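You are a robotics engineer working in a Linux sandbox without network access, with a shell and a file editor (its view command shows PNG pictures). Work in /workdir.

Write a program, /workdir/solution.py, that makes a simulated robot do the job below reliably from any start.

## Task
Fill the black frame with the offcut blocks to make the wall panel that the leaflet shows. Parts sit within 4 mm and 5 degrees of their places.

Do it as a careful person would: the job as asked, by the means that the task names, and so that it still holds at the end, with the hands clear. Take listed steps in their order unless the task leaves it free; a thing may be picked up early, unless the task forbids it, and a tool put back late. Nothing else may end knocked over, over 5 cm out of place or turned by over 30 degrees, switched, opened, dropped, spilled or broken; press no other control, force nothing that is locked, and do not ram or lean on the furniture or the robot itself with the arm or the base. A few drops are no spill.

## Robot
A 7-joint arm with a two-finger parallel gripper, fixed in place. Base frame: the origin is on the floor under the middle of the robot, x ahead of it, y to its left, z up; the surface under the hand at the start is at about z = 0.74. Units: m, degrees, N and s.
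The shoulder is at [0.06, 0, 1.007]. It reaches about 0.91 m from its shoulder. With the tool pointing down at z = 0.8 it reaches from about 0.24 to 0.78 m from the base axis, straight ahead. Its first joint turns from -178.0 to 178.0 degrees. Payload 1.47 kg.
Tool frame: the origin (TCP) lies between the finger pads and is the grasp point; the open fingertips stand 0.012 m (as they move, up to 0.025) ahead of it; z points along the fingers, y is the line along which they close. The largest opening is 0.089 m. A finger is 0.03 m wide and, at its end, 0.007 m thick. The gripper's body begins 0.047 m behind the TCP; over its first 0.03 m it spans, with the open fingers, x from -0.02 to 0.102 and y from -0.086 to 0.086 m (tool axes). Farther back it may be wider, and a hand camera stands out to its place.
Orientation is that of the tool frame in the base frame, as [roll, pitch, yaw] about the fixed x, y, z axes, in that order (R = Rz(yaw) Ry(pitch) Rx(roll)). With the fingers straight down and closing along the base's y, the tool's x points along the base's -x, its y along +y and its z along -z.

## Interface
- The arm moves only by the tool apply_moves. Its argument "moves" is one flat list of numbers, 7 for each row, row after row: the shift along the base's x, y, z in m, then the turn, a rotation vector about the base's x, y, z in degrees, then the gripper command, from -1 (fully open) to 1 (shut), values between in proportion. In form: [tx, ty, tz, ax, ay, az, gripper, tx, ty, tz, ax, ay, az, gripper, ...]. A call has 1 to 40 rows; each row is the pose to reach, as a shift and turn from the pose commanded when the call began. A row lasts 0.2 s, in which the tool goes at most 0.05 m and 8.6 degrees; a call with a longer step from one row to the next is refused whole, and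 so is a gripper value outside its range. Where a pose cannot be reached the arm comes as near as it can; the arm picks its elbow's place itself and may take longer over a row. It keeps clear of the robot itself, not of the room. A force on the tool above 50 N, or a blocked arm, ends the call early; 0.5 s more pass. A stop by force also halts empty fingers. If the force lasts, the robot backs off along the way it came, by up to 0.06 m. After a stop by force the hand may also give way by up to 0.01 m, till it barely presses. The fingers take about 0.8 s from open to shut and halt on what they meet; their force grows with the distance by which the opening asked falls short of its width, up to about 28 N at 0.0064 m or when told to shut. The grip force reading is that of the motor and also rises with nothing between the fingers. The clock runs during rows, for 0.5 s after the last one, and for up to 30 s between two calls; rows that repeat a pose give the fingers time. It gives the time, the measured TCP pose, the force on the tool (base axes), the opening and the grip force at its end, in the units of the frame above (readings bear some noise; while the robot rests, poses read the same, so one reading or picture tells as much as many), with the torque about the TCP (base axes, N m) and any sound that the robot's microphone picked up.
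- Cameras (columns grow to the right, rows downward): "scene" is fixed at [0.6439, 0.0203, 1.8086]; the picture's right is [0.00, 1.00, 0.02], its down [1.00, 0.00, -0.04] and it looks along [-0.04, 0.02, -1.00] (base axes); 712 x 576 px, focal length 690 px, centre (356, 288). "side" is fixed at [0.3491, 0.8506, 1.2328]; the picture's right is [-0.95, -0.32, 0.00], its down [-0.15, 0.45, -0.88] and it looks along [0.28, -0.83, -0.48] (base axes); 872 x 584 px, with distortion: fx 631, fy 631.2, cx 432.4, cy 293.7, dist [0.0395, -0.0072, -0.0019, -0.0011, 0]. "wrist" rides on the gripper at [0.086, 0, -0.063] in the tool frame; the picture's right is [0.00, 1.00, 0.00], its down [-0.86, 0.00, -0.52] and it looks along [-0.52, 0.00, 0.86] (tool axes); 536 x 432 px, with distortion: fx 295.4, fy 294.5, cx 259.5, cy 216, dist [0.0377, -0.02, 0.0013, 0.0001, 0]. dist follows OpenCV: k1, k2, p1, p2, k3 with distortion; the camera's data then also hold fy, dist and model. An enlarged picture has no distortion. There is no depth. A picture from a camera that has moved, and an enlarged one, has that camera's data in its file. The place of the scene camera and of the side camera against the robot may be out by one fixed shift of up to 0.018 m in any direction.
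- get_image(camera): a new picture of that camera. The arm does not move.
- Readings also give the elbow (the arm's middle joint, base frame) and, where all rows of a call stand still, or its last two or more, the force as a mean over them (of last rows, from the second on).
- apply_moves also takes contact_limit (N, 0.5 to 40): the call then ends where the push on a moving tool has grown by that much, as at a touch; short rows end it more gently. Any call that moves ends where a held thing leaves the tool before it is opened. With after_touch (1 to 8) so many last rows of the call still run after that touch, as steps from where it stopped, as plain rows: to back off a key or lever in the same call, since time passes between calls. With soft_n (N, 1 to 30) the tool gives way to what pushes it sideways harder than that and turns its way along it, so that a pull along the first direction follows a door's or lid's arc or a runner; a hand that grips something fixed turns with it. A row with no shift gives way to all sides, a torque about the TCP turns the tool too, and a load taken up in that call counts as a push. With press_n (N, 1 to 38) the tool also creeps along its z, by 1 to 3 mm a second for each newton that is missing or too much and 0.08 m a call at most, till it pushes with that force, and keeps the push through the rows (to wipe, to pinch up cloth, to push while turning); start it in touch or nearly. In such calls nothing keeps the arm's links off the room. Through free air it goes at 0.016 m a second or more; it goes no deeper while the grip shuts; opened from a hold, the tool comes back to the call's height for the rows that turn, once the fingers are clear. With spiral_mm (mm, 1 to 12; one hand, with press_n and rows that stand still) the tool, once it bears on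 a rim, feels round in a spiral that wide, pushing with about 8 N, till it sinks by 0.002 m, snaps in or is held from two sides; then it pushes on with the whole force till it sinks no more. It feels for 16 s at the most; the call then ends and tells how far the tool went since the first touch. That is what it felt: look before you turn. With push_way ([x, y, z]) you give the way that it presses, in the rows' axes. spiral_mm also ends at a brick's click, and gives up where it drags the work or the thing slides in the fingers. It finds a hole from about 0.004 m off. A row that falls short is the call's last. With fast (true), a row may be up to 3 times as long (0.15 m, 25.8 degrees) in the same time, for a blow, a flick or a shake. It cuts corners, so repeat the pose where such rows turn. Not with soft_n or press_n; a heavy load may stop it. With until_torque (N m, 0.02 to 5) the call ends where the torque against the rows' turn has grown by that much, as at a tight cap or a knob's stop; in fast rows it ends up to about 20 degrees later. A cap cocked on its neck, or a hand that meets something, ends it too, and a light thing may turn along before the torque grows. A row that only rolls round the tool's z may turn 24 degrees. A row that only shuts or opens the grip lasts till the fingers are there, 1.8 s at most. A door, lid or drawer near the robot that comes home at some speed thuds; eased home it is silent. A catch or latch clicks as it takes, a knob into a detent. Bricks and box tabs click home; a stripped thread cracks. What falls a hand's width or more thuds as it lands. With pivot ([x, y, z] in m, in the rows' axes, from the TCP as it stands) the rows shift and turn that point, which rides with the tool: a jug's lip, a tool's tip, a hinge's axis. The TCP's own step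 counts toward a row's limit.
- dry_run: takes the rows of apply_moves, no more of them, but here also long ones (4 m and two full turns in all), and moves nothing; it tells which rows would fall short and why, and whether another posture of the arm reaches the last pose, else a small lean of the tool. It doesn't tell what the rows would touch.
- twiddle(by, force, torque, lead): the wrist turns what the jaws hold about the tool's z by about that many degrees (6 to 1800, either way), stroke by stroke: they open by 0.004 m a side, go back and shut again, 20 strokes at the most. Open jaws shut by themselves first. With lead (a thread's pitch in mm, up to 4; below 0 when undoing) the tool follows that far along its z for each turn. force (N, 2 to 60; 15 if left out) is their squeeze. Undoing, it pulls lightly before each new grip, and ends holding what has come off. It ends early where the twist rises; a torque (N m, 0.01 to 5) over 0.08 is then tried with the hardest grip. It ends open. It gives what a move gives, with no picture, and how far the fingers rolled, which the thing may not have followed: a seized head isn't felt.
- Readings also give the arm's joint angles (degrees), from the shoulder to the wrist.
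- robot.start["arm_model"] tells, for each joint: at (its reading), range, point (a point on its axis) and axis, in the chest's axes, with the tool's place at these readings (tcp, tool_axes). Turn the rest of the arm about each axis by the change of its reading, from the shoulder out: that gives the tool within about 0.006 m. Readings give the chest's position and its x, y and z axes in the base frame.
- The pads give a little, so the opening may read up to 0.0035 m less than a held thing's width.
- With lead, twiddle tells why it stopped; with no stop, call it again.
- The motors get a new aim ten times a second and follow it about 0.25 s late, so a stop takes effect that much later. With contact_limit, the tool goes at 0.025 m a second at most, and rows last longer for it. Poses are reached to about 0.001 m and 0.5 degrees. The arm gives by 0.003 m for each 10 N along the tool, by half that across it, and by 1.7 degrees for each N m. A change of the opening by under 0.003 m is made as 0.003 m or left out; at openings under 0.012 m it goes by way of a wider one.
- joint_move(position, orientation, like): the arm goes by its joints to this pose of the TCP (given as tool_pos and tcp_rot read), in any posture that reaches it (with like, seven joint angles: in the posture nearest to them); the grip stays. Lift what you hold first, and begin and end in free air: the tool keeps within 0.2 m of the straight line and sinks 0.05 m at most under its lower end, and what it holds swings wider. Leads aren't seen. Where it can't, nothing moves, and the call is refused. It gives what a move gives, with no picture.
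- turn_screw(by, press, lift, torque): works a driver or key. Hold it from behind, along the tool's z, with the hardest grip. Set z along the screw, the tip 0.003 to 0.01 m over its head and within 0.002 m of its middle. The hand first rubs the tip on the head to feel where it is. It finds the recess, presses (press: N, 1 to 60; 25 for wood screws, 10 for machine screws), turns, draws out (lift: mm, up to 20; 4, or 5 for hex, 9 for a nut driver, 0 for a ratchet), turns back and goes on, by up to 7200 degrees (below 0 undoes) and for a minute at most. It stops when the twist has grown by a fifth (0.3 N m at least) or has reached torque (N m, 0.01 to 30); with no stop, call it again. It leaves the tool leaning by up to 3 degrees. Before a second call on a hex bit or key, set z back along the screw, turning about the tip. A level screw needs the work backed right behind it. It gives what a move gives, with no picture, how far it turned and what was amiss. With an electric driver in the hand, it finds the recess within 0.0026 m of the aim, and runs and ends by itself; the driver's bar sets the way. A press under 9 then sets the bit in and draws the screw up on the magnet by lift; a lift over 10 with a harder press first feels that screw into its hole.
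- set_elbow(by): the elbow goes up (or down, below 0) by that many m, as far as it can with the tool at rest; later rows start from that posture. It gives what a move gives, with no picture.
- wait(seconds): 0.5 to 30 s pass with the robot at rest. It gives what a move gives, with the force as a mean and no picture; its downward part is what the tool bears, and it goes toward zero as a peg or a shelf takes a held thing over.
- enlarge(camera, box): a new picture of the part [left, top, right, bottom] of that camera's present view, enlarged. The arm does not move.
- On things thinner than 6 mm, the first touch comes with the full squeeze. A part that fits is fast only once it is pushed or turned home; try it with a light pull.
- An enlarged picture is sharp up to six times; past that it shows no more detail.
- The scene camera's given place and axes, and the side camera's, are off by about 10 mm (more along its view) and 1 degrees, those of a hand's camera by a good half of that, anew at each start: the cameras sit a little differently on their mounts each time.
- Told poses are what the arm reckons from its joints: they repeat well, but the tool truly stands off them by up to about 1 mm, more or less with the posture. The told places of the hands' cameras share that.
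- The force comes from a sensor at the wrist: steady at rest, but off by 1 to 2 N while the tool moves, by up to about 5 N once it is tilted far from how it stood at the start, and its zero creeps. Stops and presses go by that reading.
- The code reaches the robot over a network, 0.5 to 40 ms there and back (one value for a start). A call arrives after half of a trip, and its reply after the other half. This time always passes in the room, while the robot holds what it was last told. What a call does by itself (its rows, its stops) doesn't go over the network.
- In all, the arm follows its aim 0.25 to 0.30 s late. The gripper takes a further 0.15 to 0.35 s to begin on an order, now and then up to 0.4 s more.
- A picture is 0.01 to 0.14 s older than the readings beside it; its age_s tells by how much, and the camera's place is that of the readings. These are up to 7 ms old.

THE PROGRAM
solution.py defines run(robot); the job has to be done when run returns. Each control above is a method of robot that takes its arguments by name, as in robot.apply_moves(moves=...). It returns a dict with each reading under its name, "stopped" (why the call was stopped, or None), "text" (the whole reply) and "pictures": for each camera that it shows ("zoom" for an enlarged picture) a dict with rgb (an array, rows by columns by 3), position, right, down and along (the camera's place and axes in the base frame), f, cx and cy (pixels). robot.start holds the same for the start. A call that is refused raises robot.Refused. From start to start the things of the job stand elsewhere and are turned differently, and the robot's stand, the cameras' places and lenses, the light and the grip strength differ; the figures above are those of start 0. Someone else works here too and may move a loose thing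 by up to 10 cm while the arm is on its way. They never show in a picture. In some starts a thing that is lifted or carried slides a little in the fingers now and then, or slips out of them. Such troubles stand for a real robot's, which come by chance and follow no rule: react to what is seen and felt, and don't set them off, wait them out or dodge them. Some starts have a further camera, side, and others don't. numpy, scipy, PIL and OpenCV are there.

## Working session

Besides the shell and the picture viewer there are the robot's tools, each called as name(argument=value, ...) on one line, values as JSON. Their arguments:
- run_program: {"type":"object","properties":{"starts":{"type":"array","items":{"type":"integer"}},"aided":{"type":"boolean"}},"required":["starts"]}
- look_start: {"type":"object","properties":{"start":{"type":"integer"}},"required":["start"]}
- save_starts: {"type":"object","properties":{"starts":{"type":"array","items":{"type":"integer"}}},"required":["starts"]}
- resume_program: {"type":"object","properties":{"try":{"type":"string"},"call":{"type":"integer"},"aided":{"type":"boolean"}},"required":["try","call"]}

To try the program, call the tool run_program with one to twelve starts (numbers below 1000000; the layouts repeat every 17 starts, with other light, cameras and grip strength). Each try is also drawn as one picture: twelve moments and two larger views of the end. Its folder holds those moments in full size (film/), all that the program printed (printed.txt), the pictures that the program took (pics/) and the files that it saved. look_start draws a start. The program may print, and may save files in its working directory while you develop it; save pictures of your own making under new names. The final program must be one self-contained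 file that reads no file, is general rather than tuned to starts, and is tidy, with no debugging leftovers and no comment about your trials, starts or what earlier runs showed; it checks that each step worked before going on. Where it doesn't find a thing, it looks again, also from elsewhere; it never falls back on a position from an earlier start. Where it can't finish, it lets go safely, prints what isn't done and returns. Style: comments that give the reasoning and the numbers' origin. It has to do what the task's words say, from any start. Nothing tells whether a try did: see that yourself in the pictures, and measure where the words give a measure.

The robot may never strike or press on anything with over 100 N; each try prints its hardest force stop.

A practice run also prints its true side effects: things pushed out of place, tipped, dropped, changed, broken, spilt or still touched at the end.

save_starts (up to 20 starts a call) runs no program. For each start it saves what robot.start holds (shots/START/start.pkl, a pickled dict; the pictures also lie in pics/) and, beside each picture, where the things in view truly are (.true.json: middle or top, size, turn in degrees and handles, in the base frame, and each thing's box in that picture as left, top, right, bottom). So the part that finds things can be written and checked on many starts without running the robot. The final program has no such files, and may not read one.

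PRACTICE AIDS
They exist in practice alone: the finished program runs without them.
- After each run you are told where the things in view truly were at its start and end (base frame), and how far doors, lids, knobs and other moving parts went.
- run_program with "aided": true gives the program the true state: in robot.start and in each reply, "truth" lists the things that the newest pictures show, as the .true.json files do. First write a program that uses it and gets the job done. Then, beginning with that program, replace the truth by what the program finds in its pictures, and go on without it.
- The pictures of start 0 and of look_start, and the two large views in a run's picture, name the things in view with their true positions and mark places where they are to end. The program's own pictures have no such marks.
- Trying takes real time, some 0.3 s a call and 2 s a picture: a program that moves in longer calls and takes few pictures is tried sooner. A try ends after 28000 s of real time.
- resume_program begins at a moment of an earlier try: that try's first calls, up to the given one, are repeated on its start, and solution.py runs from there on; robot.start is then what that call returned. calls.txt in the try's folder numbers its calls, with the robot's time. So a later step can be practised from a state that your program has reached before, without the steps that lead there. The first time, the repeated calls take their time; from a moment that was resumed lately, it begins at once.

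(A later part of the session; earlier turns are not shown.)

run_program(starts=[216,217,218,219,220,221])

```text
start 216: the program ran to its end; ended at 724 s after 426 calls; force stops 0; side effects: none; picture: runs/031_start216/film.png
truly, at the start (base frame, m): black panel frame middle [0.523, -0.02, 0.76], turned -90.0 degrees; long thin oak block middle [0.552, 0.218, 0.76], turned -90.0 degrees; short thin walnut block middle [0.623, 0.292, 0.761], turned -11.0 degrees; medium thin grey block middle [0.418, -0.352, 0.76], turned -91.0 degrees; medium thin red block middle [0.418, -0.246, 0.761], turned -89.0 degrees; short thick red block middle [0.678, -0.279, 0.755], turned -110.0 degrees; longest thick maple block middle [0.619, -0.27, 0.768], turned -91.0 degrees; medium thick walnut block middle [0.485, -0.352, 0.767], turned -91.0 degrees; short thick cherry block middle [0.696, 0.249, 0.756], turned 121.0 degrees; longest thin grey block middle [0.351, -0.352, 0.76], turned -92.0 degrees; medium thin cherry block middle [0.489, -0.263, 0.761], turned 82.0 degrees; long thin maple block middle [0.613, 0.356, 0.76], turned -180.0 degrees; long thick walnut block middle [0.552, -0.34, 0.768], turned -88.0 degrees; short thick maple block middle [0.327, 0.073, 0.767], turned -171.0 degrees; long thick red block middle [0.438, 0.336, 0.767], turned 176.0 degrees; short thick grey block middle [0.336, -0.188, 0.768], turned 48.0 degrees
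truly, at the end (base frame, m): black panel frame middle [0.523, -0.02, 0.76], turned -90.0 degrees; long thin oak block middle [0.591, 0.075, 0.769], turned -90.0 degrees; short thin walnut block middle [0.59, 0.003, 0.77], turned -90.0 degrees; medium thin grey block middle [0.591, -0.057, 0.769], turned -90.0 degrees; medium thin red block middle [0.59, -0.129, 0.77], turned -90.0 degrees; short thick red block middle [0.551, 0.099, 0.776], turned -90.0 degrees; longest thick maple block middle [0.551, 0.015, 0.777], turned -90.0 degrees; medium thick walnut block middle [0.551, -0.081, 0.776], turned -90.0 degrees; short thick cherry block middle [0.55, -0.141, 0.777], turned -90.0 degrees; longest thin grey block middle [0.511, 0.063, 0.769], turned -90.0 degrees; medium thin cherry block middle [0.51, -0.033, 0.77], turned 90.0 degrees; long thin maple block middle [0.51, -0.117, 0.769], turned 90.0 degrees; long thick walnut block middle [0.471, 0.075, 0.777], turned -90.0 degrees; short thick maple block middle [0.471, 0.003, 0.776], turned 90.0 degrees; long thick red block middle [0.47, -0.069, 0.776], turned 90.0 degrees; short thick grey block middle [0.471, -0.141, 0.777], turned 90.0 degrees
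Setback: the fingers did not close on the thin 96 mm block of row 3, 192 mm from the left.

start 217: the program ran to its end; ended at 775 s after 446 calls; force stops 0; side effects: none; picture: runs/031_start217/film.png
truly, at the start (base frame, m): black panel frame middle [0.573, 0.03, 0.76], turned -90.0 degrees; long thin oak block middle [0.602, 0.268, 0.76], turned -90.0 degrees; short thin walnut block middle [0.535, 0.374, 0.761], turned -92.0 degrees; medium thin grey block middle [0.468, -0.302, 0.76], turned -91.0 degrees; medium thin red block middle [0.468, -0.196, 0.761], turned -89.0 degrees; short thick red block middle [0.602, -0.184, 0.767], turned -91.0 degrees; longest thick maple block middle [0.666, -0.246, 0.768], turned -178.0 degrees; medium thick walnut block middle [0.543, -0.323, 0.767], turned 89.0 degrees; short thick cherry block middle [0.739, 0.308, 0.756], turned -70.0 degrees; longest thin grey block middle [0.382, -0.253, 0.76], turned 61.0 degrees; medium thin cherry block middle [0.535, -0.196, 0.761], turned -91.0 degrees; long thin maple block middle [0.669, 0.35, 0.76], turned -92.0 degrees; long thick walnut block middle [0.625, -0.319, 0.768], turned 178.0 degrees; short thick maple block middle [0.395, 0.207, 0.767], turned -102.0 degrees; long thick red block middle [0.468, 0.35, 0.767], turned -89.0 degrees; short thick grey block middle [0.357, 0.098, 0.764], turned 47.0 degrees
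truly, at the end (base frame, m): black panel frame middle [0.573, 0.03, 0.76], turned -90.0 degrees; long thin oak block middle [0.641, 0.128, 0.769], turned -90.0 degrees; short thin walnut block middle [0.64, 0.056, 0.77], turned -90.0 degrees; medium thin grey block middle [0.64, -0.004, 0.769], turned -90.0 degrees; medium thin red block middle [0.64, -0.076, 0.77], turned -90.0 degrees; short thick red block middle [0.6, 0.152, 0.776], turned -90.0 degrees; longest thick maple block middle [0.6, 0.068, 0.777], turned -90.0 degrees; medium thick walnut block middle [0.6, -0.028, 0.776], turned -90.0 degrees; short thick cherry block middle [0.6, -0.088, 0.777], turned -90.0 degrees; longest thin grey block middle [0.56, 0.116, 0.769], turned 90.0 degrees; medium thin cherry block middle [0.56, 0.02, 0.77], turned -90.0 degrees; long thin maple block middle [0.561, -0.065, 0.769], turned -90.0 degrees; long thick walnut block middle [0.521, 0.128, 0.777], turned -90.0 degrees; short thick maple block middle [0.52, 0.056, 0.776], turned -90.0 degrees; long thick red block middle [0.521, -0.016, 0.776], turned -90.0 degrees; short thick grey block middle [0.52, -0.088, 0.777], turned 90.0 degrees
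Setback: the arm stopped on its way (stopped in row 11: the held thing left the tool; the commanded pose is now the measured one).

start 218: the program ran to its end; ended at 628 s after 371 calls; force stops 0; side effects: none; picture: runs/031_start218/film.png
truly, at the start (base frame, m): black panel frame middle [0.523, -0.02, 0.76], turned -90.0 degrees; long thin oak block middle [0.552, 0.218, 0.76], turned -90.0 degrees; short thin walnut block middle [0.485, 0.324, 0.761], turned -92.0 degrees; medium thin grey block middle [0.418, -0.352, 0.76], turned -91.0 degrees; medium thin red block middle [0.418, -0.246, 0.761], turned -89.0 degrees; short thick red block middle [0.68, -0.324, 0.755], turned 97.0 degrees; longest thick maple block middle [0.619, -0.27, 0.768], turned -91.0 degrees; medium thick walnut block middle [0.485, -0.352, 0.767], turned -91.0 degrees; short thick cherry block middle [0.71, 0.262, 0.756], turned -116.0 degrees; longest thin grey block middle [0.351, -0.352, 0.76], turned -92.0 degrees; medium thin cherry block middle [0.485, -0.246, 0.761], turned -91.0 degrees; long thin maple block middle [0.467, 0.404, 0.76], turned 14.0 degrees; long thick walnut block middle [0.552, -0.34, 0.768], turned -88.0 degrees; short thick maple block middle [0.351, 0.042, 0.767], turned 22.0 degrees; long thick red block middle [0.418, 0.3, 0.767], turned -88.0 degrees; short thick grey block middle [0.352, -0.064, 0.768], turned 72.0 degrees
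truly, at the end (base frame, m): black panel frame middle [0.523, -0.021, 0.76], turned -90.0 degrees; long thin oak block middle [0.591, 0.074, 0.769], turned -90.0 degrees; short thin walnut block middle [0.59, 0.002, 0.77], turned -90.0 degrees; medium thin grey block middle [0.591, -0.058, 0.769], turned -90.0 degrees; medium thin red block middle [0.591, -0.13, 0.77], turned -90.0 degrees; short thick red block middle [0.55, 0.099, 0.776], turned 90.0 degrees; longest thick maple block middle [0.551, 0.014, 0.777], turned -90.0 degrees; medium thick walnut block middle [0.551, -0.082, 0.776], turned -90.0 degrees; short thick cherry block middle [0.551, -0.142, 0.777], turned -90.0 degrees; longest thin grey block middle [0.51, 0.062, 0.769], turned -90.0 degrees; medium thin cherry block middle [0.511, -0.034, 0.77], turned -90.0 degrees; long thin maple block middle [0.511, -0.118, 0.769], turned -90.0 degrees; long thick walnut block middle [0.471, 0.074, 0.777], turned -90.0 degrees; short thick maple block middle [0.471, 0.002, 0.776], turned -90.0 degrees; long thick red block middle [0.471, -0.07, 0.776], turned -90.0 degrees; short thick grey block middle [0.47, -0.142, 0.777], turned 90.0 degrees

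start 219: the program ran to its end; ended at 678 s after 399 calls; force stops 0; side effects: none; picture: runs/031_start219/film.png
truly, at the start (base frame, m): black panel frame middle [0.573, -0.02, 0.76], turned -90.0 degrees; long thin oak block middle [0.602, 0.218, 0.76], turned -90.0 degrees; short thin walnut block middle [0.559, 0.391, 0.761], turned -72.0 degrees; medium thin grey block middle [0.468, -0.352, 0.76], turned -91.0 degrees; medium thin red block middle [0.468, -0.246, 0.761], turned -89.0 degrees; short thick red block middle [0.602, -0.234, 0.767], turned -91.0 degrees; longest thick maple block middle [0.669, -0.27, 0.768], turned -91.0 degrees; medium thick walnut block middle [0.541, -0.386, 0.767], turned 96.0 degrees; short thick cherry block middle [0.758, 0.275, 0.756], turned 154.0 degrees; longest thin grey block middle [0.373, -0.368, 0.76], turned 105.0 degrees; medium thin cherry block middle [0.535, -0.246, 0.761], turned -91.0 degrees; long thin maple block middle [0.669, 0.3, 0.76], turned -92.0 degrees; long thick walnut block middle [0.602, -0.34, 0.768], turned -88.0 degrees; short thick maple block middle [0.372, 0.012, 0.767], turned -54.0 degrees; long thick red block middle [0.477, 0.238, 0.767], turned -100.0 degrees; short thick grey block middle [0.371, -0.197, 0.768], turned 44.0 degrees
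truly, at the end (base frame, m): black panel frame middle [0.573, -0.02, 0.76], turned -90.0 degrees; long thin oak block middle [0.64, 0.075, 0.769], turned -90.0 degrees; short thin walnut block middle [0.64, 0.003, 0.77], turned -90.0 degrees; medium thin grey block middle [0.641, -0.057, 0.769], turned -90.0 degrees; medium thin red block middle [0.641, -0.129, 0.77], turned -90.0 degrees; short thick red block middle [0.6, 0.1, 0.776], turned -90.0 degrees; longest thick maple block middle [0.6, 0.015, 0.777], turned -90.0 degrees; medium thick walnut block middle [0.6, -0.081, 0.776], turned 90.0 degrees; short thick cherry block middle [0.6, -0.141, 0.777], turned 90.0 degrees; longest thin grey block middle [0.56, 0.063, 0.769], turned 90.0 degrees; medium thin cherry block middle [0.56, -0.033, 0.77], turned -90.0 degrees; long thin maple block middle [0.56, -0.117, 0.769], turned -90.0 degrees; long thick walnut block middle [0.52, 0.075, 0.777], turned -90.0 degrees; short thick maple block middle [0.52, 0.003, 0.776], turned -90.0 degrees; long thick red block middle [0.521, -0.069, 0.776], turned -90.0 degrees; short thick grey block middle [0.52, -0.141, 0.777], turned 90.0 degrees

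start 220: the program ran to its end; ended at 846 s after 466 calls; force stops 0; side effects: none; picture: runs/031_start220/film.png
truly, at the start (base frame, m): black panel frame middle [0.522, -0.076, 0.76], turned -90.0 degrees; long thin oak block middle [0.55, 0.162, 0.76], turned -90.0 degrees; short thin walnut block middle [0.368, 0.332, 0.761], turned 98.0 degrees; medium thin grey block middle [0.417, -0.408, 0.76], turned -91.0 degrees; medium thin red block middle [0.417, -0.302, 0.761], turned -89.0 degrees; short thick red block middle [0.551, -0.29, 0.767], turned -91.0 degrees; longest thick maple block middle [0.618, -0.326, 0.768], turned -91.0 degrees; medium thick walnut block middle [0.484, -0.408, 0.767], turned -91.0 degrees; short thick cherry block middle [0.632, 0.155, 0.768], turned -18.0 degrees; longest thin grey block middle [0.35, -0.408, 0.76], turned -92.0 degrees; medium thin cherry block middle [0.484, -0.302, 0.761], turned -91.0 degrees; long thin maple block middle [0.617, 0.244, 0.76], turned -92.0 degrees; long thick walnut block middle [0.551, -0.396, 0.768], turned -88.0 degrees; short thick maple block middle [0.348, -0.012, 0.767], turned -177.0 degrees; long thick red block middle [0.416, 0.244, 0.767], turned -88.0 degrees; short thick grey block middle [0.327, -0.212, 0.768], turned -14.0 degrees
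truly, at the end (base frame, m): black panel frame middle [0.522, -0.078, 0.76], turned -90.0 degrees; long thin oak block middle [0.589, 0.016, 0.769], turned -90.0 degrees; short thin walnut block middle [0.589, -0.056, 0.77], turned 90.0 degrees; medium thin grey block middle [0.588, -0.116, 0.769], turned -90.0 degrees; medium thin red block middle [0.589, -0.188, 0.77], turned -90.0 degrees; short thick red block middle [0.549, 0.04, 0.776], turned -90.0 degrees; longest thick maple block middle [0.549, -0.044, 0.777], turned -90.0 degrees; medium thick walnut block middle [0.549, -0.14, 0.776], turned -90.0 degrees; short thick cherry block middle [0.549, -0.2, 0.777], turned -90.0 degrees; longest thin grey block middle [0.51, 0.004, 0.769], turned -90.0 degrees; medium thin cherry block middle [0.509, -0.092, 0.77], turned -90.0 degrees; long thin maple block middle [0.509, -0.176, 0.769], turned -90.0 degrees; long thick walnut block middle [0.469, 0.016, 0.777], turned -90.0 degrees; short thick maple block middle [0.469, -0.056, 0.776], turned 90.0 degrees; long thick red block middle [0.469, -0.128, 0.776], turned -90.0 degrees; short thick grey block middle [0.469, -0.2, 0.777], turned 90.0 degrees
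Setback: the thin 72 mm block of row 1, 216 mm from the left is no longer where it was.
Setback: the thin 120 mm block of row 3, 0 mm from the left is not to be seen.

start 221: the program ran to its end; ended at 884 s after 507 calls; force stops 0; side effects: none; picture: runs/031_start221/film.png
truly, at the start (base frame, m): black panel frame middle [0.673, 0.03, 0.76], turned -90.0 degrees; long thin oak block middle [0.702, 0.268, 0.76], turned -90.0 degrees; short thin walnut block middle [0.627, 0.455, 0.761], turned 135.0 degrees; medium thin grey block middle [0.568, -0.302, 0.76], turned -91.0 degrees; medium thin red block middle [0.568, -0.196, 0.761], turned -89.0 degrees; short thick red block middle [0.702, -0.184, 0.767], turned -91.0 degrees; longest thick maple block middle [0.769, -0.22, 0.768], turned -91.0 degrees; medium thick walnut block middle [0.635, -0.302, 0.767], turned -91.0 degrees; short thick cherry block middle [0.827, 0.273, 0.762], turned -18.0 degrees; longest thin grey block middle [0.501, -0.302, 0.76], turned -92.0 degrees; medium thin cherry block middle [0.635, -0.196, 0.761], turned -91.0 degrees; long thin maple block middle [0.761, 0.391, 0.76], turned 82.0 degrees; long thick walnut block middle [0.702, -0.29, 0.768], turned -88.0 degrees; short thick maple block middle [0.51, 0.166, 0.767], turned -80.0 degrees; long thick red block middle [0.568, 0.35, 0.767], turned -88.0 degrees; short thick grey block middle [0.482, -0.121, 0.768], turned 70.0 degrees
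truly, at the end (base frame, m): black panel frame middle [0.673, 0.03, 0.76], turned -90.0 degrees; long thin oak block middle [0.74, 0.128, 0.769], turned -90.0 degrees; short thin walnut block middle [0.741, 0.056, 0.77], turned 90.0 degrees; medium thin grey block middle [0.741, -0.004, 0.769], turned -90.0 degrees; medium thin red block middle [0.741, -0.076, 0.77], turned -90.0 degrees; short thick red block middle [0.701, 0.151, 0.776], turned -90.0 degrees; longest thick maple block middle [0.7, 0.067, 0.777], turned -90.0 degrees; medium thick walnut block middle [0.701, -0.029, 0.776], turned -90.0 degrees; short thick cherry block middle [0.7, -0.09, 0.777], turned -90.0 degrees; longest thin grey block middle [0.66, 0.116, 0.769], turned -90.0 degrees; medium thin cherry block middle [0.66, 0.02, 0.77], turned -90.0 degrees; long thin maple block middle [0.661, -0.064, 0.769], turned 90.0 degrees; long thick walnut block middle [0.62, 0.128, 0.777], turned -90.0 degrees; short thick maple block middle [0.621, 0.056, 0.776], turned -90.0 degrees; long thick red block middle [0.621, -0.016, 0.776], turned -90.0 degrees; short thick grey block middle [0.621, -0.089, 0.777], turned 90.0 degrees
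Setback: the arm stopped on its way (stopped in row 5: the held thing left the tool; the commanded pose is now the measured one).
Setback: the arm stopped on its way (stopped in row 12: the held thing left the tool; the commanded pose is now the measured one).
```

```bash
cd /workdir && md5sum solution.py /tmp/solution_v13.py && ls -d runs/031* && cat dev/ends.py && python3 dev/ends.py runs/031_start*
```

```text
0f39ce210fc70586c237ab1ef884d872  solution.py
0f39ce210fc70586c237ab1ef884d872  /tmp/solution_v13.py
runs/031_start216
runs/031_start217
runs/031_start218
runs/031_start219
runs/031_start220
runs/031_start221
# top views of the finished panel from the last sweep:  RUN...
import sys,glob,json,re
exec(open('dev/lib.py').read())
tiles=[]
for run in sys.argv[1:]:
    n=int(run.split('start')[1]); t=[v for k,v in truth(n%17).items() if 'frame' in k][0]
    c=np.array(t['centre']); yaw=np.radians(t['yaw']); F=level_pose((*c[:2],0.780),yaw)
    best=None
    for f in sorted(glob.glob(run+'/pics/*_zoom.json'),key=lambda f:int(re.findall(r'(\d+)_zoom',f)[0]))[-14:]:
        p=json.load(open(f)); C=camera_pose(p)
        x,y=np.meshgrid(np.arange(-.18,.18,.0009),np.arange(.14,-.15,-.0009))
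        L=to_local(C,to_world(F,np.dstack([x,y,0*x]))); uv=(L[...,:2]/L[...,2:]*p['f']+(p['cx'],p['cy'])).astype(np.float32)
        s=((uv[...,0]>0)&(uv[...,0]<536)&(uv[...,1]>0)&(uv[...,1]<300)).mean()-.3*np.linalg.norm(C[:2,3]-c[:2])
        if best is None or s>best[0]: best=s,f,uv
    im=cv2.remap(cv2.imread(best[1][:-4]+'png'),best[2],None,cv2.INTER_CUBIC); im=(255*(im/255.)**.75).astype(np.uint8)
    cv2.putText(im,str(n),(5,20),0,.7,(0,255,255),2); tiles.append(im)
while len(tiles)%3: tiles.append(0*tiles[0])
cv2.imwrite('pics/sheet.png',np.vstack([np.hstack(tiles[i:i+3]) for i in range(0,len(tiles),3)]))
```

View /workdir/pics/sheet.png

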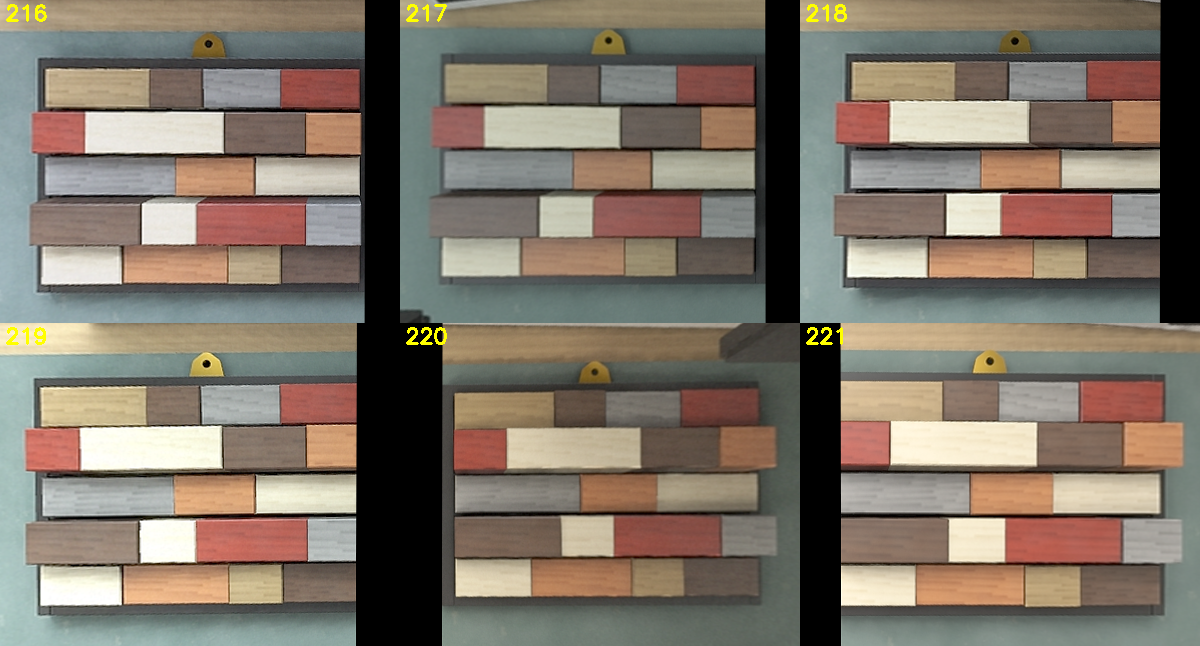

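run_program(starts=[222,223,224,225,226,227])

```text
start 222: the program ran to its end; ended at 837 s after 472 calls; force stops 0; side effects: none; picture: runs/032_start222/film.png
truly, at the start (base frame, m): black panel frame middle [0.573, -0.02, 0.76], turned -90.0 degrees; long thin oak block middle [0.602, 0.218, 0.76], turned -90.0 degrees; short thin walnut block middle [0.523, 0.395, 0.761], turned -150.0 degrees; medium thin grey block middle [0.468, -0.352, 0.76], turned -91.0 degrees; medium thin red block middle [0.468, -0.246, 0.761], turned -89.0 degrees; short thick red block middle [0.649, -0.232, 0.767], turned -97.0 degrees; longest thick maple block middle [0.677, -0.358, 0.768], turned -88.0 degrees; medium thick walnut block middle [0.535, -0.352, 0.767], turned -91.0 degrees; short thick cherry block middle [0.728, 0.257, 0.756], turned -112.0 degrees; longest thin grey block middle [0.385, -0.302, 0.76], turned 112.0 degrees; medium thin cherry block middle [0.535, -0.246, 0.761], turned -91.0 degrees; long thin maple block middle [0.669, 0.3, 0.76], turned -92.0 degrees; long thick walnut block middle [0.602, -0.34, 0.768], turned -88.0 degrees; short thick maple block middle [0.468, 0.194, 0.767], turned -89.0 degrees; long thick red block middle [0.468, 0.3, 0.767], turned -88.0 degrees; short thick grey block middle [0.393, -0.197, 0.768], turned -176.0 degrees
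truly, at the end (base frame, m): black panel frame middle [0.573, -0.021, 0.76], turned -90.0 degrees; long thin oak block middle [0.64, 0.074, 0.769], turned -90.0 degrees; short thin walnut block middle [0.641, 0.002, 0.77], turned 90.0 degrees; medium thin grey block middle [0.641, -0.058, 0.769], turned -90.0 degrees; medium thin red block middle [0.641, -0.13, 0.77], turned -90.0 degrees; short thick red block middle [0.601, 0.098, 0.776], turned -90.0 degrees; longest thick maple block middle [0.601, 0.014, 0.777], turned -90.0 degrees; medium thick walnut block middle [0.601, -0.082, 0.776], turned -90.0 degrees; short thick cherry block middle [0.601, -0.142, 0.777], turned -90.0 degrees; longest thin grey block middle [0.561, 0.062, 0.769], turned 90.0 degrees; medium thin cherry block middle [0.561, -0.034, 0.77], turned -90.0 degrees; long thin maple block middle [0.561, -0.118, 0.769], turned -90.0 degrees; long thick walnut block middle [0.521, 0.074, 0.777], turned -90.0 degrees; short thick maple block middle [0.521, 0.002, 0.776], turned -90.0 degrees; long thick red block middle [0.521, -0.07, 0.776], turned -90.0 degrees; short thick grey block middle [0.521, -0.142, 0.777], turned -90.0 degrees
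Setback: the fingers did not close on the thin 72 mm block of row 1, 144 mm from the left.

start 223: the program ran to its end; ended at 762 s after 439 calls; force stops 0; side effects: none; picture: runs/032_start223/film.png
truly, at the start (base frame, m): black panel frame middle [0.523, -0.02, 0.76], turned -90.0 degrees; long thin oak block middle [0.552, 0.218, 0.76], turned -90.0 degrees; short thin walnut block middle [0.527, 0.397, 0.761], turned -17.0 degrees; medium thin grey block middle [0.404, -0.381, 0.76], turned 87.0 degrees; medium thin red block middle [0.418, -0.246, 0.761], turned -89.0 degrees; short thick red block middle [0.552, -0.234, 0.767], turned -91.0 degrees; longest thick maple block middle [0.619, -0.27, 0.768], turned -91.0 degrees; medium thick walnut block middle [0.628, -0.389, 0.767], turned -29.0 degrees; short thick cherry block middle [0.696, 0.254, 0.756], turned 15.0 degrees; longest thin grey block middle [0.322, -0.369, 0.76], turned -91.0 degrees; medium thin cherry block middle [0.485, -0.246, 0.761], turned -91.0 degrees; long thin maple block middle [0.619, 0.3, 0.76], turned -92.0 degrees; long thick walnut block middle [0.489, -0.326, 0.768], turned 173.0 degrees; short thick maple block middle [0.418, 0.194, 0.767], turned -89.0 degrees; long thick red block middle [0.434, 0.346, 0.767], turned 6.0 degrees; short thick grey block middle [0.353, -0.123, 0.768], turned 9.0 degrees
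truly, at the end (base frame, m): black panel frame middle [0.523, -0.021, 0.76], turned -90.0 degrees; long thin oak block middle [0.59, 0.074, 0.769], turned -90.0 degrees; short thin walnut block middle [0.59, 0.002, 0.77], turned -90.0 degrees; medium thin grey block middle [0.591, -0.058, 0.769], turned 90.0 degrees; medium thin red block middle [0.591, -0.13, 0.77], turned -90.0 degrees; short thick red block middle [0.55, 0.098, 0.776], turned -90.0 degrees; longest thick maple block middle [0.55, 0.014, 0.777], turned -90.0 degrees; medium thick walnut block middle [0.55, -0.082, 0.776], turned -90.0 degrees; short thick cherry block middle [0.55, -0.142, 0.777], turned -90.0 degrees; longest thin grey block middle [0.51, 0.062, 0.769], turned -90.0 degrees; medium thin cherry block middle [0.51, -0.034, 0.77], turned -90.0 degrees; long thin maple block middle [0.51, -0.118, 0.769], turned -90.0 degrees; long thick walnut block middle [0.471, 0.074, 0.777], turned -90.0 degrees; short thick maple block middle [0.47, 0.002, 0.776], turned -90.0 degrees; long thick red block middle [0.471, -0.07, 0.776], turned -90.0 degrees; short thick grey block middle [0.471, -0.142, 0.777], turned 90.0 degrees
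Setback: the arm stopped on its way (stopped in row 6: the held thing left the tool; the commanded pose is now the measured one).

start 224: the program ran to its end; ended at 766 s after 457 calls; force stops 0; side effects: none; picture: runs/032_start224/film.png
truly, at the start (base frame, m): black panel frame middle [0.623, -0.02, 0.76], turned -90.0 degrees; long thin oak block middle [0.666, 0.214, 0.76], turned -91.0 degrees; short thin walnut block middle [0.651, 0.402, 0.761], turned -11.0 degrees; medium thin grey block middle [0.518, -0.352, 0.76], turned -91.0 degrees; medium thin red block middle [0.518, -0.246, 0.761], turned -89.0 degrees; short thick red block middle [0.725, -0.22, 0.767], turned 110.0 degrees; longest thick maple block middle [0.736, -0.376, 0.768], turned -58.0 degrees; medium thick walnut block middle [0.585, -0.352, 0.767], turned -91.0 degrees; short thick cherry block middle [0.809, 0.258, 0.756], turned 140.0 degrees; longest thin grey block middle [0.409, -0.337, 0.755], turned 90.0 degrees; medium thin cherry block middle [0.585, -0.246, 0.761], turned -91.0 degrees; long thin maple block middle [0.719, 0.3, 0.76], turned -92.0 degrees; long thick walnut block middle [0.652, -0.34, 0.768], turned -88.0 degrees; short thick maple block middle [0.518, 0.194, 0.767], turned -89.0 degrees; long thick red block middle [0.518, 0.336, 0.767], turned 107.0 degrees; short thick grey block middle [0.455, -0.024, 0.768], turned 155.0 degrees
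truly, at the end (base frame, m): black panel frame middle [0.623, -0.02, 0.76], turned -90.0 degrees; long thin oak block middle [0.691, 0.075, 0.769], turned -90.0 degrees; short thin walnut block middle [0.691, 0.003, 0.77], turned -90.0 degrees; medium thin grey block middle [0.691, -0.057, 0.769], turned -90.0 degrees; medium thin red block middle [0.691, -0.13, 0.77], turned -90.0 degrees; short thick red block middle [0.651, 0.099, 0.776], turned 90.0 degrees; longest thick maple block middle [0.65, 0.015, 0.777], turned -90.0 degrees; medium thick walnut block middle [0.651, -0.081, 0.776], turned -90.0 degrees; short thick cherry block middle [0.651, -0.141, 0.777], turned 90.0 degrees; longest thin grey block middle [0.611, 0.063, 0.769], turned 90.0 degrees; medium thin cherry block middle [0.611, -0.034, 0.77], turned -90.0 degrees; long thin maple block middle [0.611, -0.118, 0.769], turned -90.0 degrees; long thick walnut block middle [0.571, 0.075, 0.777], turned -90.0 degrees; short thick maple block middle [0.571, 0.002, 0.776], turned -90.0 degrees; long thick red block middle [0.57, -0.07, 0.776], turned 90.0 degrees; short thick grey block middle [0.571, -0.142, 0.777], turned 90.0 degrees
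Setback: the thin 72 mm block of row 1, 216 mm from the left is no longer where it was.

start 225: the program ran to its end; ended at 684 s after 388 calls; force stops 0; side effects: none; picture: runs/032_start225/film.png
truly, at the start (base frame, m): black panel frame middle [0.473, -0.02, 0.76], turned -90.0 degrees; long thin oak block middle [0.502, 0.218, 0.76], turned -90.0 degrees; short thin walnut block middle [0.524, 0.391, 0.761], turned 141.0 degrees; medium thin grey block middle [0.368, -0.352, 0.76], turned -91.0 degrees; medium thin red block middle [0.505, -0.263, 0.761], turned -72.0 degrees; short thick red block middle [0.638, -0.273, 0.755], turned -140.0 degrees; longest thick maple block middle [0.569, -0.27, 0.768], turned -91.0 degrees; medium thick walnut block middle [0.425, -0.391, 0.767], turned 85.0 degrees; short thick cherry block middle [0.569, 0.194, 0.768], turned -89.0 degrees; longest thin grey block middle [0.301, -0.352, 0.76], turned -92.0 degrees; medium thin cherry block middle [0.435, -0.246, 0.761], turned -91.0 degrees; long thin maple block middle [0.569, 0.3, 0.76], turned -92.0 degrees; long thick walnut block middle [0.519, -0.381, 0.768], turned -169.0 degrees; short thick maple block middle [0.261, 0.106, 0.765], turned -43.0 degrees; long thick red block middle [0.368, 0.3, 0.767], turned -88.0 degrees; short thick grey block middle [0.287, -0.14, 0.768], turned -74.0 degrees
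truly, at the end (base frame, m): black panel frame middle [0.473, -0.02, 0.76], turned -90.0 degrees; long thin oak block middle [0.54, 0.076, 0.769], turned -90.0 degrees; short thin walnut block middle [0.54, 0.003, 0.77], turned 90.0 degrees; medium thin grey block middle [0.54, -0.058, 0.769], turned -90.0 degrees; medium thin red block middle [0.54, -0.13, 0.77], turned -90.0 degrees; short thick red block middle [0.5, 0.099, 0.776], turned -90.0 degrees; longest thick maple block middle [0.5, 0.015, 0.777], turned -90.0 degrees; medium thick walnut block middle [0.5, -0.082, 0.776], turned 90.0 degrees; short thick cherry block middle [0.501, -0.142, 0.777], turned -90.0 degrees; longest thin grey block middle [0.46, 0.062, 0.769], turned -90.0 degrees; medium thin cherry block middle [0.46, -0.034, 0.77], turned -90.0 degrees; long thin maple block middle [0.461, -0.118, 0.769], turned -90.0 degrees; long thick walnut block middle [0.42, 0.074, 0.777], turned -90.0 degrees; short thick maple block middle [0.42, 0.002, 0.776], turned -90.0 degrees; long thick red block middle [0.42, -0.07, 0.776], turned -90.0 degrees; short thick grey block middle [0.42, -0.142, 0.777], turned -90.0 degrees

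start 226: the program ran to its end; ended at 689 s after 403 calls; force stops 0; side effects: none; picture: runs/032_start226/film.png
truly, at the start (base frame, m): black panel frame middle [0.494, -0.011, 0.76], turned -88.0 degrees; long thin oak block middle [0.552, 0.218, 0.76], turned -90.0 degrees; short thin walnut block middle [0.531, 0.314, 0.761], turned 90.0 degrees; medium thin grey block middle [0.418, -0.352, 0.76], turned -91.0 degrees; medium thin red block middle [0.633, -0.381, 0.761], turned -39.0 degrees; short thick red block middle [0.677, -0.268, 0.755], turned 179.0 degrees; longest thick maple block middle [0.619, -0.27, 0.768], turned -91.0 degrees; medium thick walnut block middle [0.485, -0.352, 0.767], turned -91.0 degrees; short thick cherry block middle [0.691, 0.242, 0.756], turned -40.0 degrees; longest thin grey block middle [0.331, -0.394, 0.76], turned -54.0 degrees; medium thin cherry block middle [0.485, -0.246, 0.761], turned -91.0 degrees; long thin maple block middle [0.615, 0.359, 0.76], turned -107.0 degrees; long thick walnut block middle [0.552, -0.34, 0.768], turned -88.0 degrees; short thick maple block middle [0.418, 0.194, 0.767], turned -89.0 degrees; long thick red block middle [0.418, 0.3, 0.767], turned -88.0 degrees; short thick grey block middle [0.327, -0.242, 0.768], turned 27.0 degrees
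truly, at the end (base frame, m): black panel frame middle [0.494, -0.013, 0.76], turned -88.0 degrees; long thin oak block middle [0.558, 0.084, 0.769], turned -88.0 degrees; short thin walnut block middle [0.56, 0.012, 0.77], turned 92.0 degrees; medium thin grey block middle [0.563, -0.048, 0.769], turned -88.0 degrees; medium thin red block middle [0.565, -0.12, 0.77], turned -88.0 degrees; short thick red block middle [0.518, 0.107, 0.776], turned -88.0 degrees; longest thick maple block middle [0.521, 0.023, 0.777], turned -88.0 degrees; medium thick walnut block middle [0.524, -0.073, 0.776], turned -88.0 degrees; short thick cherry block middle [0.526, -0.133, 0.777], turned 92.0 degrees; longest thin grey block middle [0.479, 0.07, 0.769], turned -88.0 degrees; medium thin cherry block middle [0.482, -0.026, 0.77], turned -88.0 degrees; long thin maple block middle [0.485, -0.11, 0.769], turned -88.0 degrees; long thick walnut block middle [0.439, 0.081, 0.777], turned -88.0 degrees; short thick maple block middle [0.441, 0.009, 0.776], turned -88.0 degrees; long thick red block middle [0.443, -0.063, 0.776], turned -88.0 degrees; short thick grey block middle [0.446, -0.135, 0.777], turned 92.0 degrees

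start 227: the program ran to its end; ended at 901 s after 519 calls; force stops 0; side effects: none; picture: runs/032_start227/film.png
truly, at the start (base frame, m): black panel frame middle [0.567, -0.042, 0.76], turned -169.0 degrees; long thin oak block middle [0.652, 0.218, 0.76], turned -90.0 degrees; short thin walnut block middle [0.638, 0.395, 0.761], turned 33.0 degrees; medium thin grey block middle [0.518, -0.352, 0.76], turned -91.0 degrees; medium thin red block middle [0.518, -0.246, 0.761], turned -89.0 degrees; short thick red block middle [0.652, -0.234, 0.767], turned -91.0 degrees; longest thick maple block middle [0.719, -0.27, 0.768], turned -91.0 degrees; medium thick walnut block middle [0.585, -0.352, 0.767], turned -91.0 degrees; short thick cherry block middle [0.803, 0.294, 0.756], turned 67.0 degrees; longest thin grey block middle [0.451, -0.352, 0.76], turned -92.0 degrees; medium thin cherry block middle [0.585, -0.246, 0.761], turned -91.0 degrees; long thin maple block middle [0.719, 0.3, 0.76], turned -92.0 degrees; long thick walnut block middle [0.652, -0.34, 0.768], turned -88.0 degrees; short thick maple block middle [0.518, 0.194, 0.767], turned -89.0 degrees; long thick red block middle [0.518, 0.3, 0.767], turned -89.0 degrees; short thick grey block middle [0.451, -0.234, 0.768], turned -88.0 degrees
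truly, at the end (base frame, m): black panel frame middle [0.568, -0.04, 0.76], turned -169.0 degrees; long thin oak block middle [0.677, -0.087, 0.769], turned -169.0 degrees; short thin walnut block middle [0.606, -0.101, 0.77], turned 11.0 degrees; medium thin grey block middle [0.547, -0.113, 0.769], turned 11.0 degrees; medium thin red block middle [0.476, -0.127, 0.77], turned 11.0 degrees; short thick red block middle [0.692, -0.043, 0.776], turned 11.0 degrees; longest thick maple block middle [0.61, -0.059, 0.777], turned 11.0 degrees; medium thick walnut block middle [0.516, -0.079, 0.776], turned 11.0 degrees; short thick cherry block middle [0.457, -0.09, 0.777], turned 11.0 degrees; longest thin grey block middle [0.649, -0.011, 0.769], turned 11.0 degrees; medium thin cherry block middle [0.555, -0.03, 0.77], turned 11.0 degrees; long thin maple block middle [0.473, -0.046, 0.769], turned -169.0 degrees; long thick walnut block middle [0.653, 0.03, 0.777], turned 11.0 degrees; short thick maple block middle [0.583, 0.017, 0.776], turned -169.0 degrees; long thick red block middle [0.512, 0.003, 0.776], turned -169.0 degrees; short thick grey block middle [0.441, -0.012, 0.777], turned 12.0 degrees
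Setback: a block slipped from the fingers.
Setback: the arm stopped on its way (stopped in row 10: the held thing left the tool; the commanded pose is now the measured one).
Setback: the arm stopped on its way (stopped in row 6: the held thing left the tool; the commanded pose is now the measured one).
```

```bash
cd /workdir && md5sum solution.py && python3 dev/ends.py runs/032_start*
```

```text
0f39ce210fc70586c237ab1ef884d872  solution.py
```

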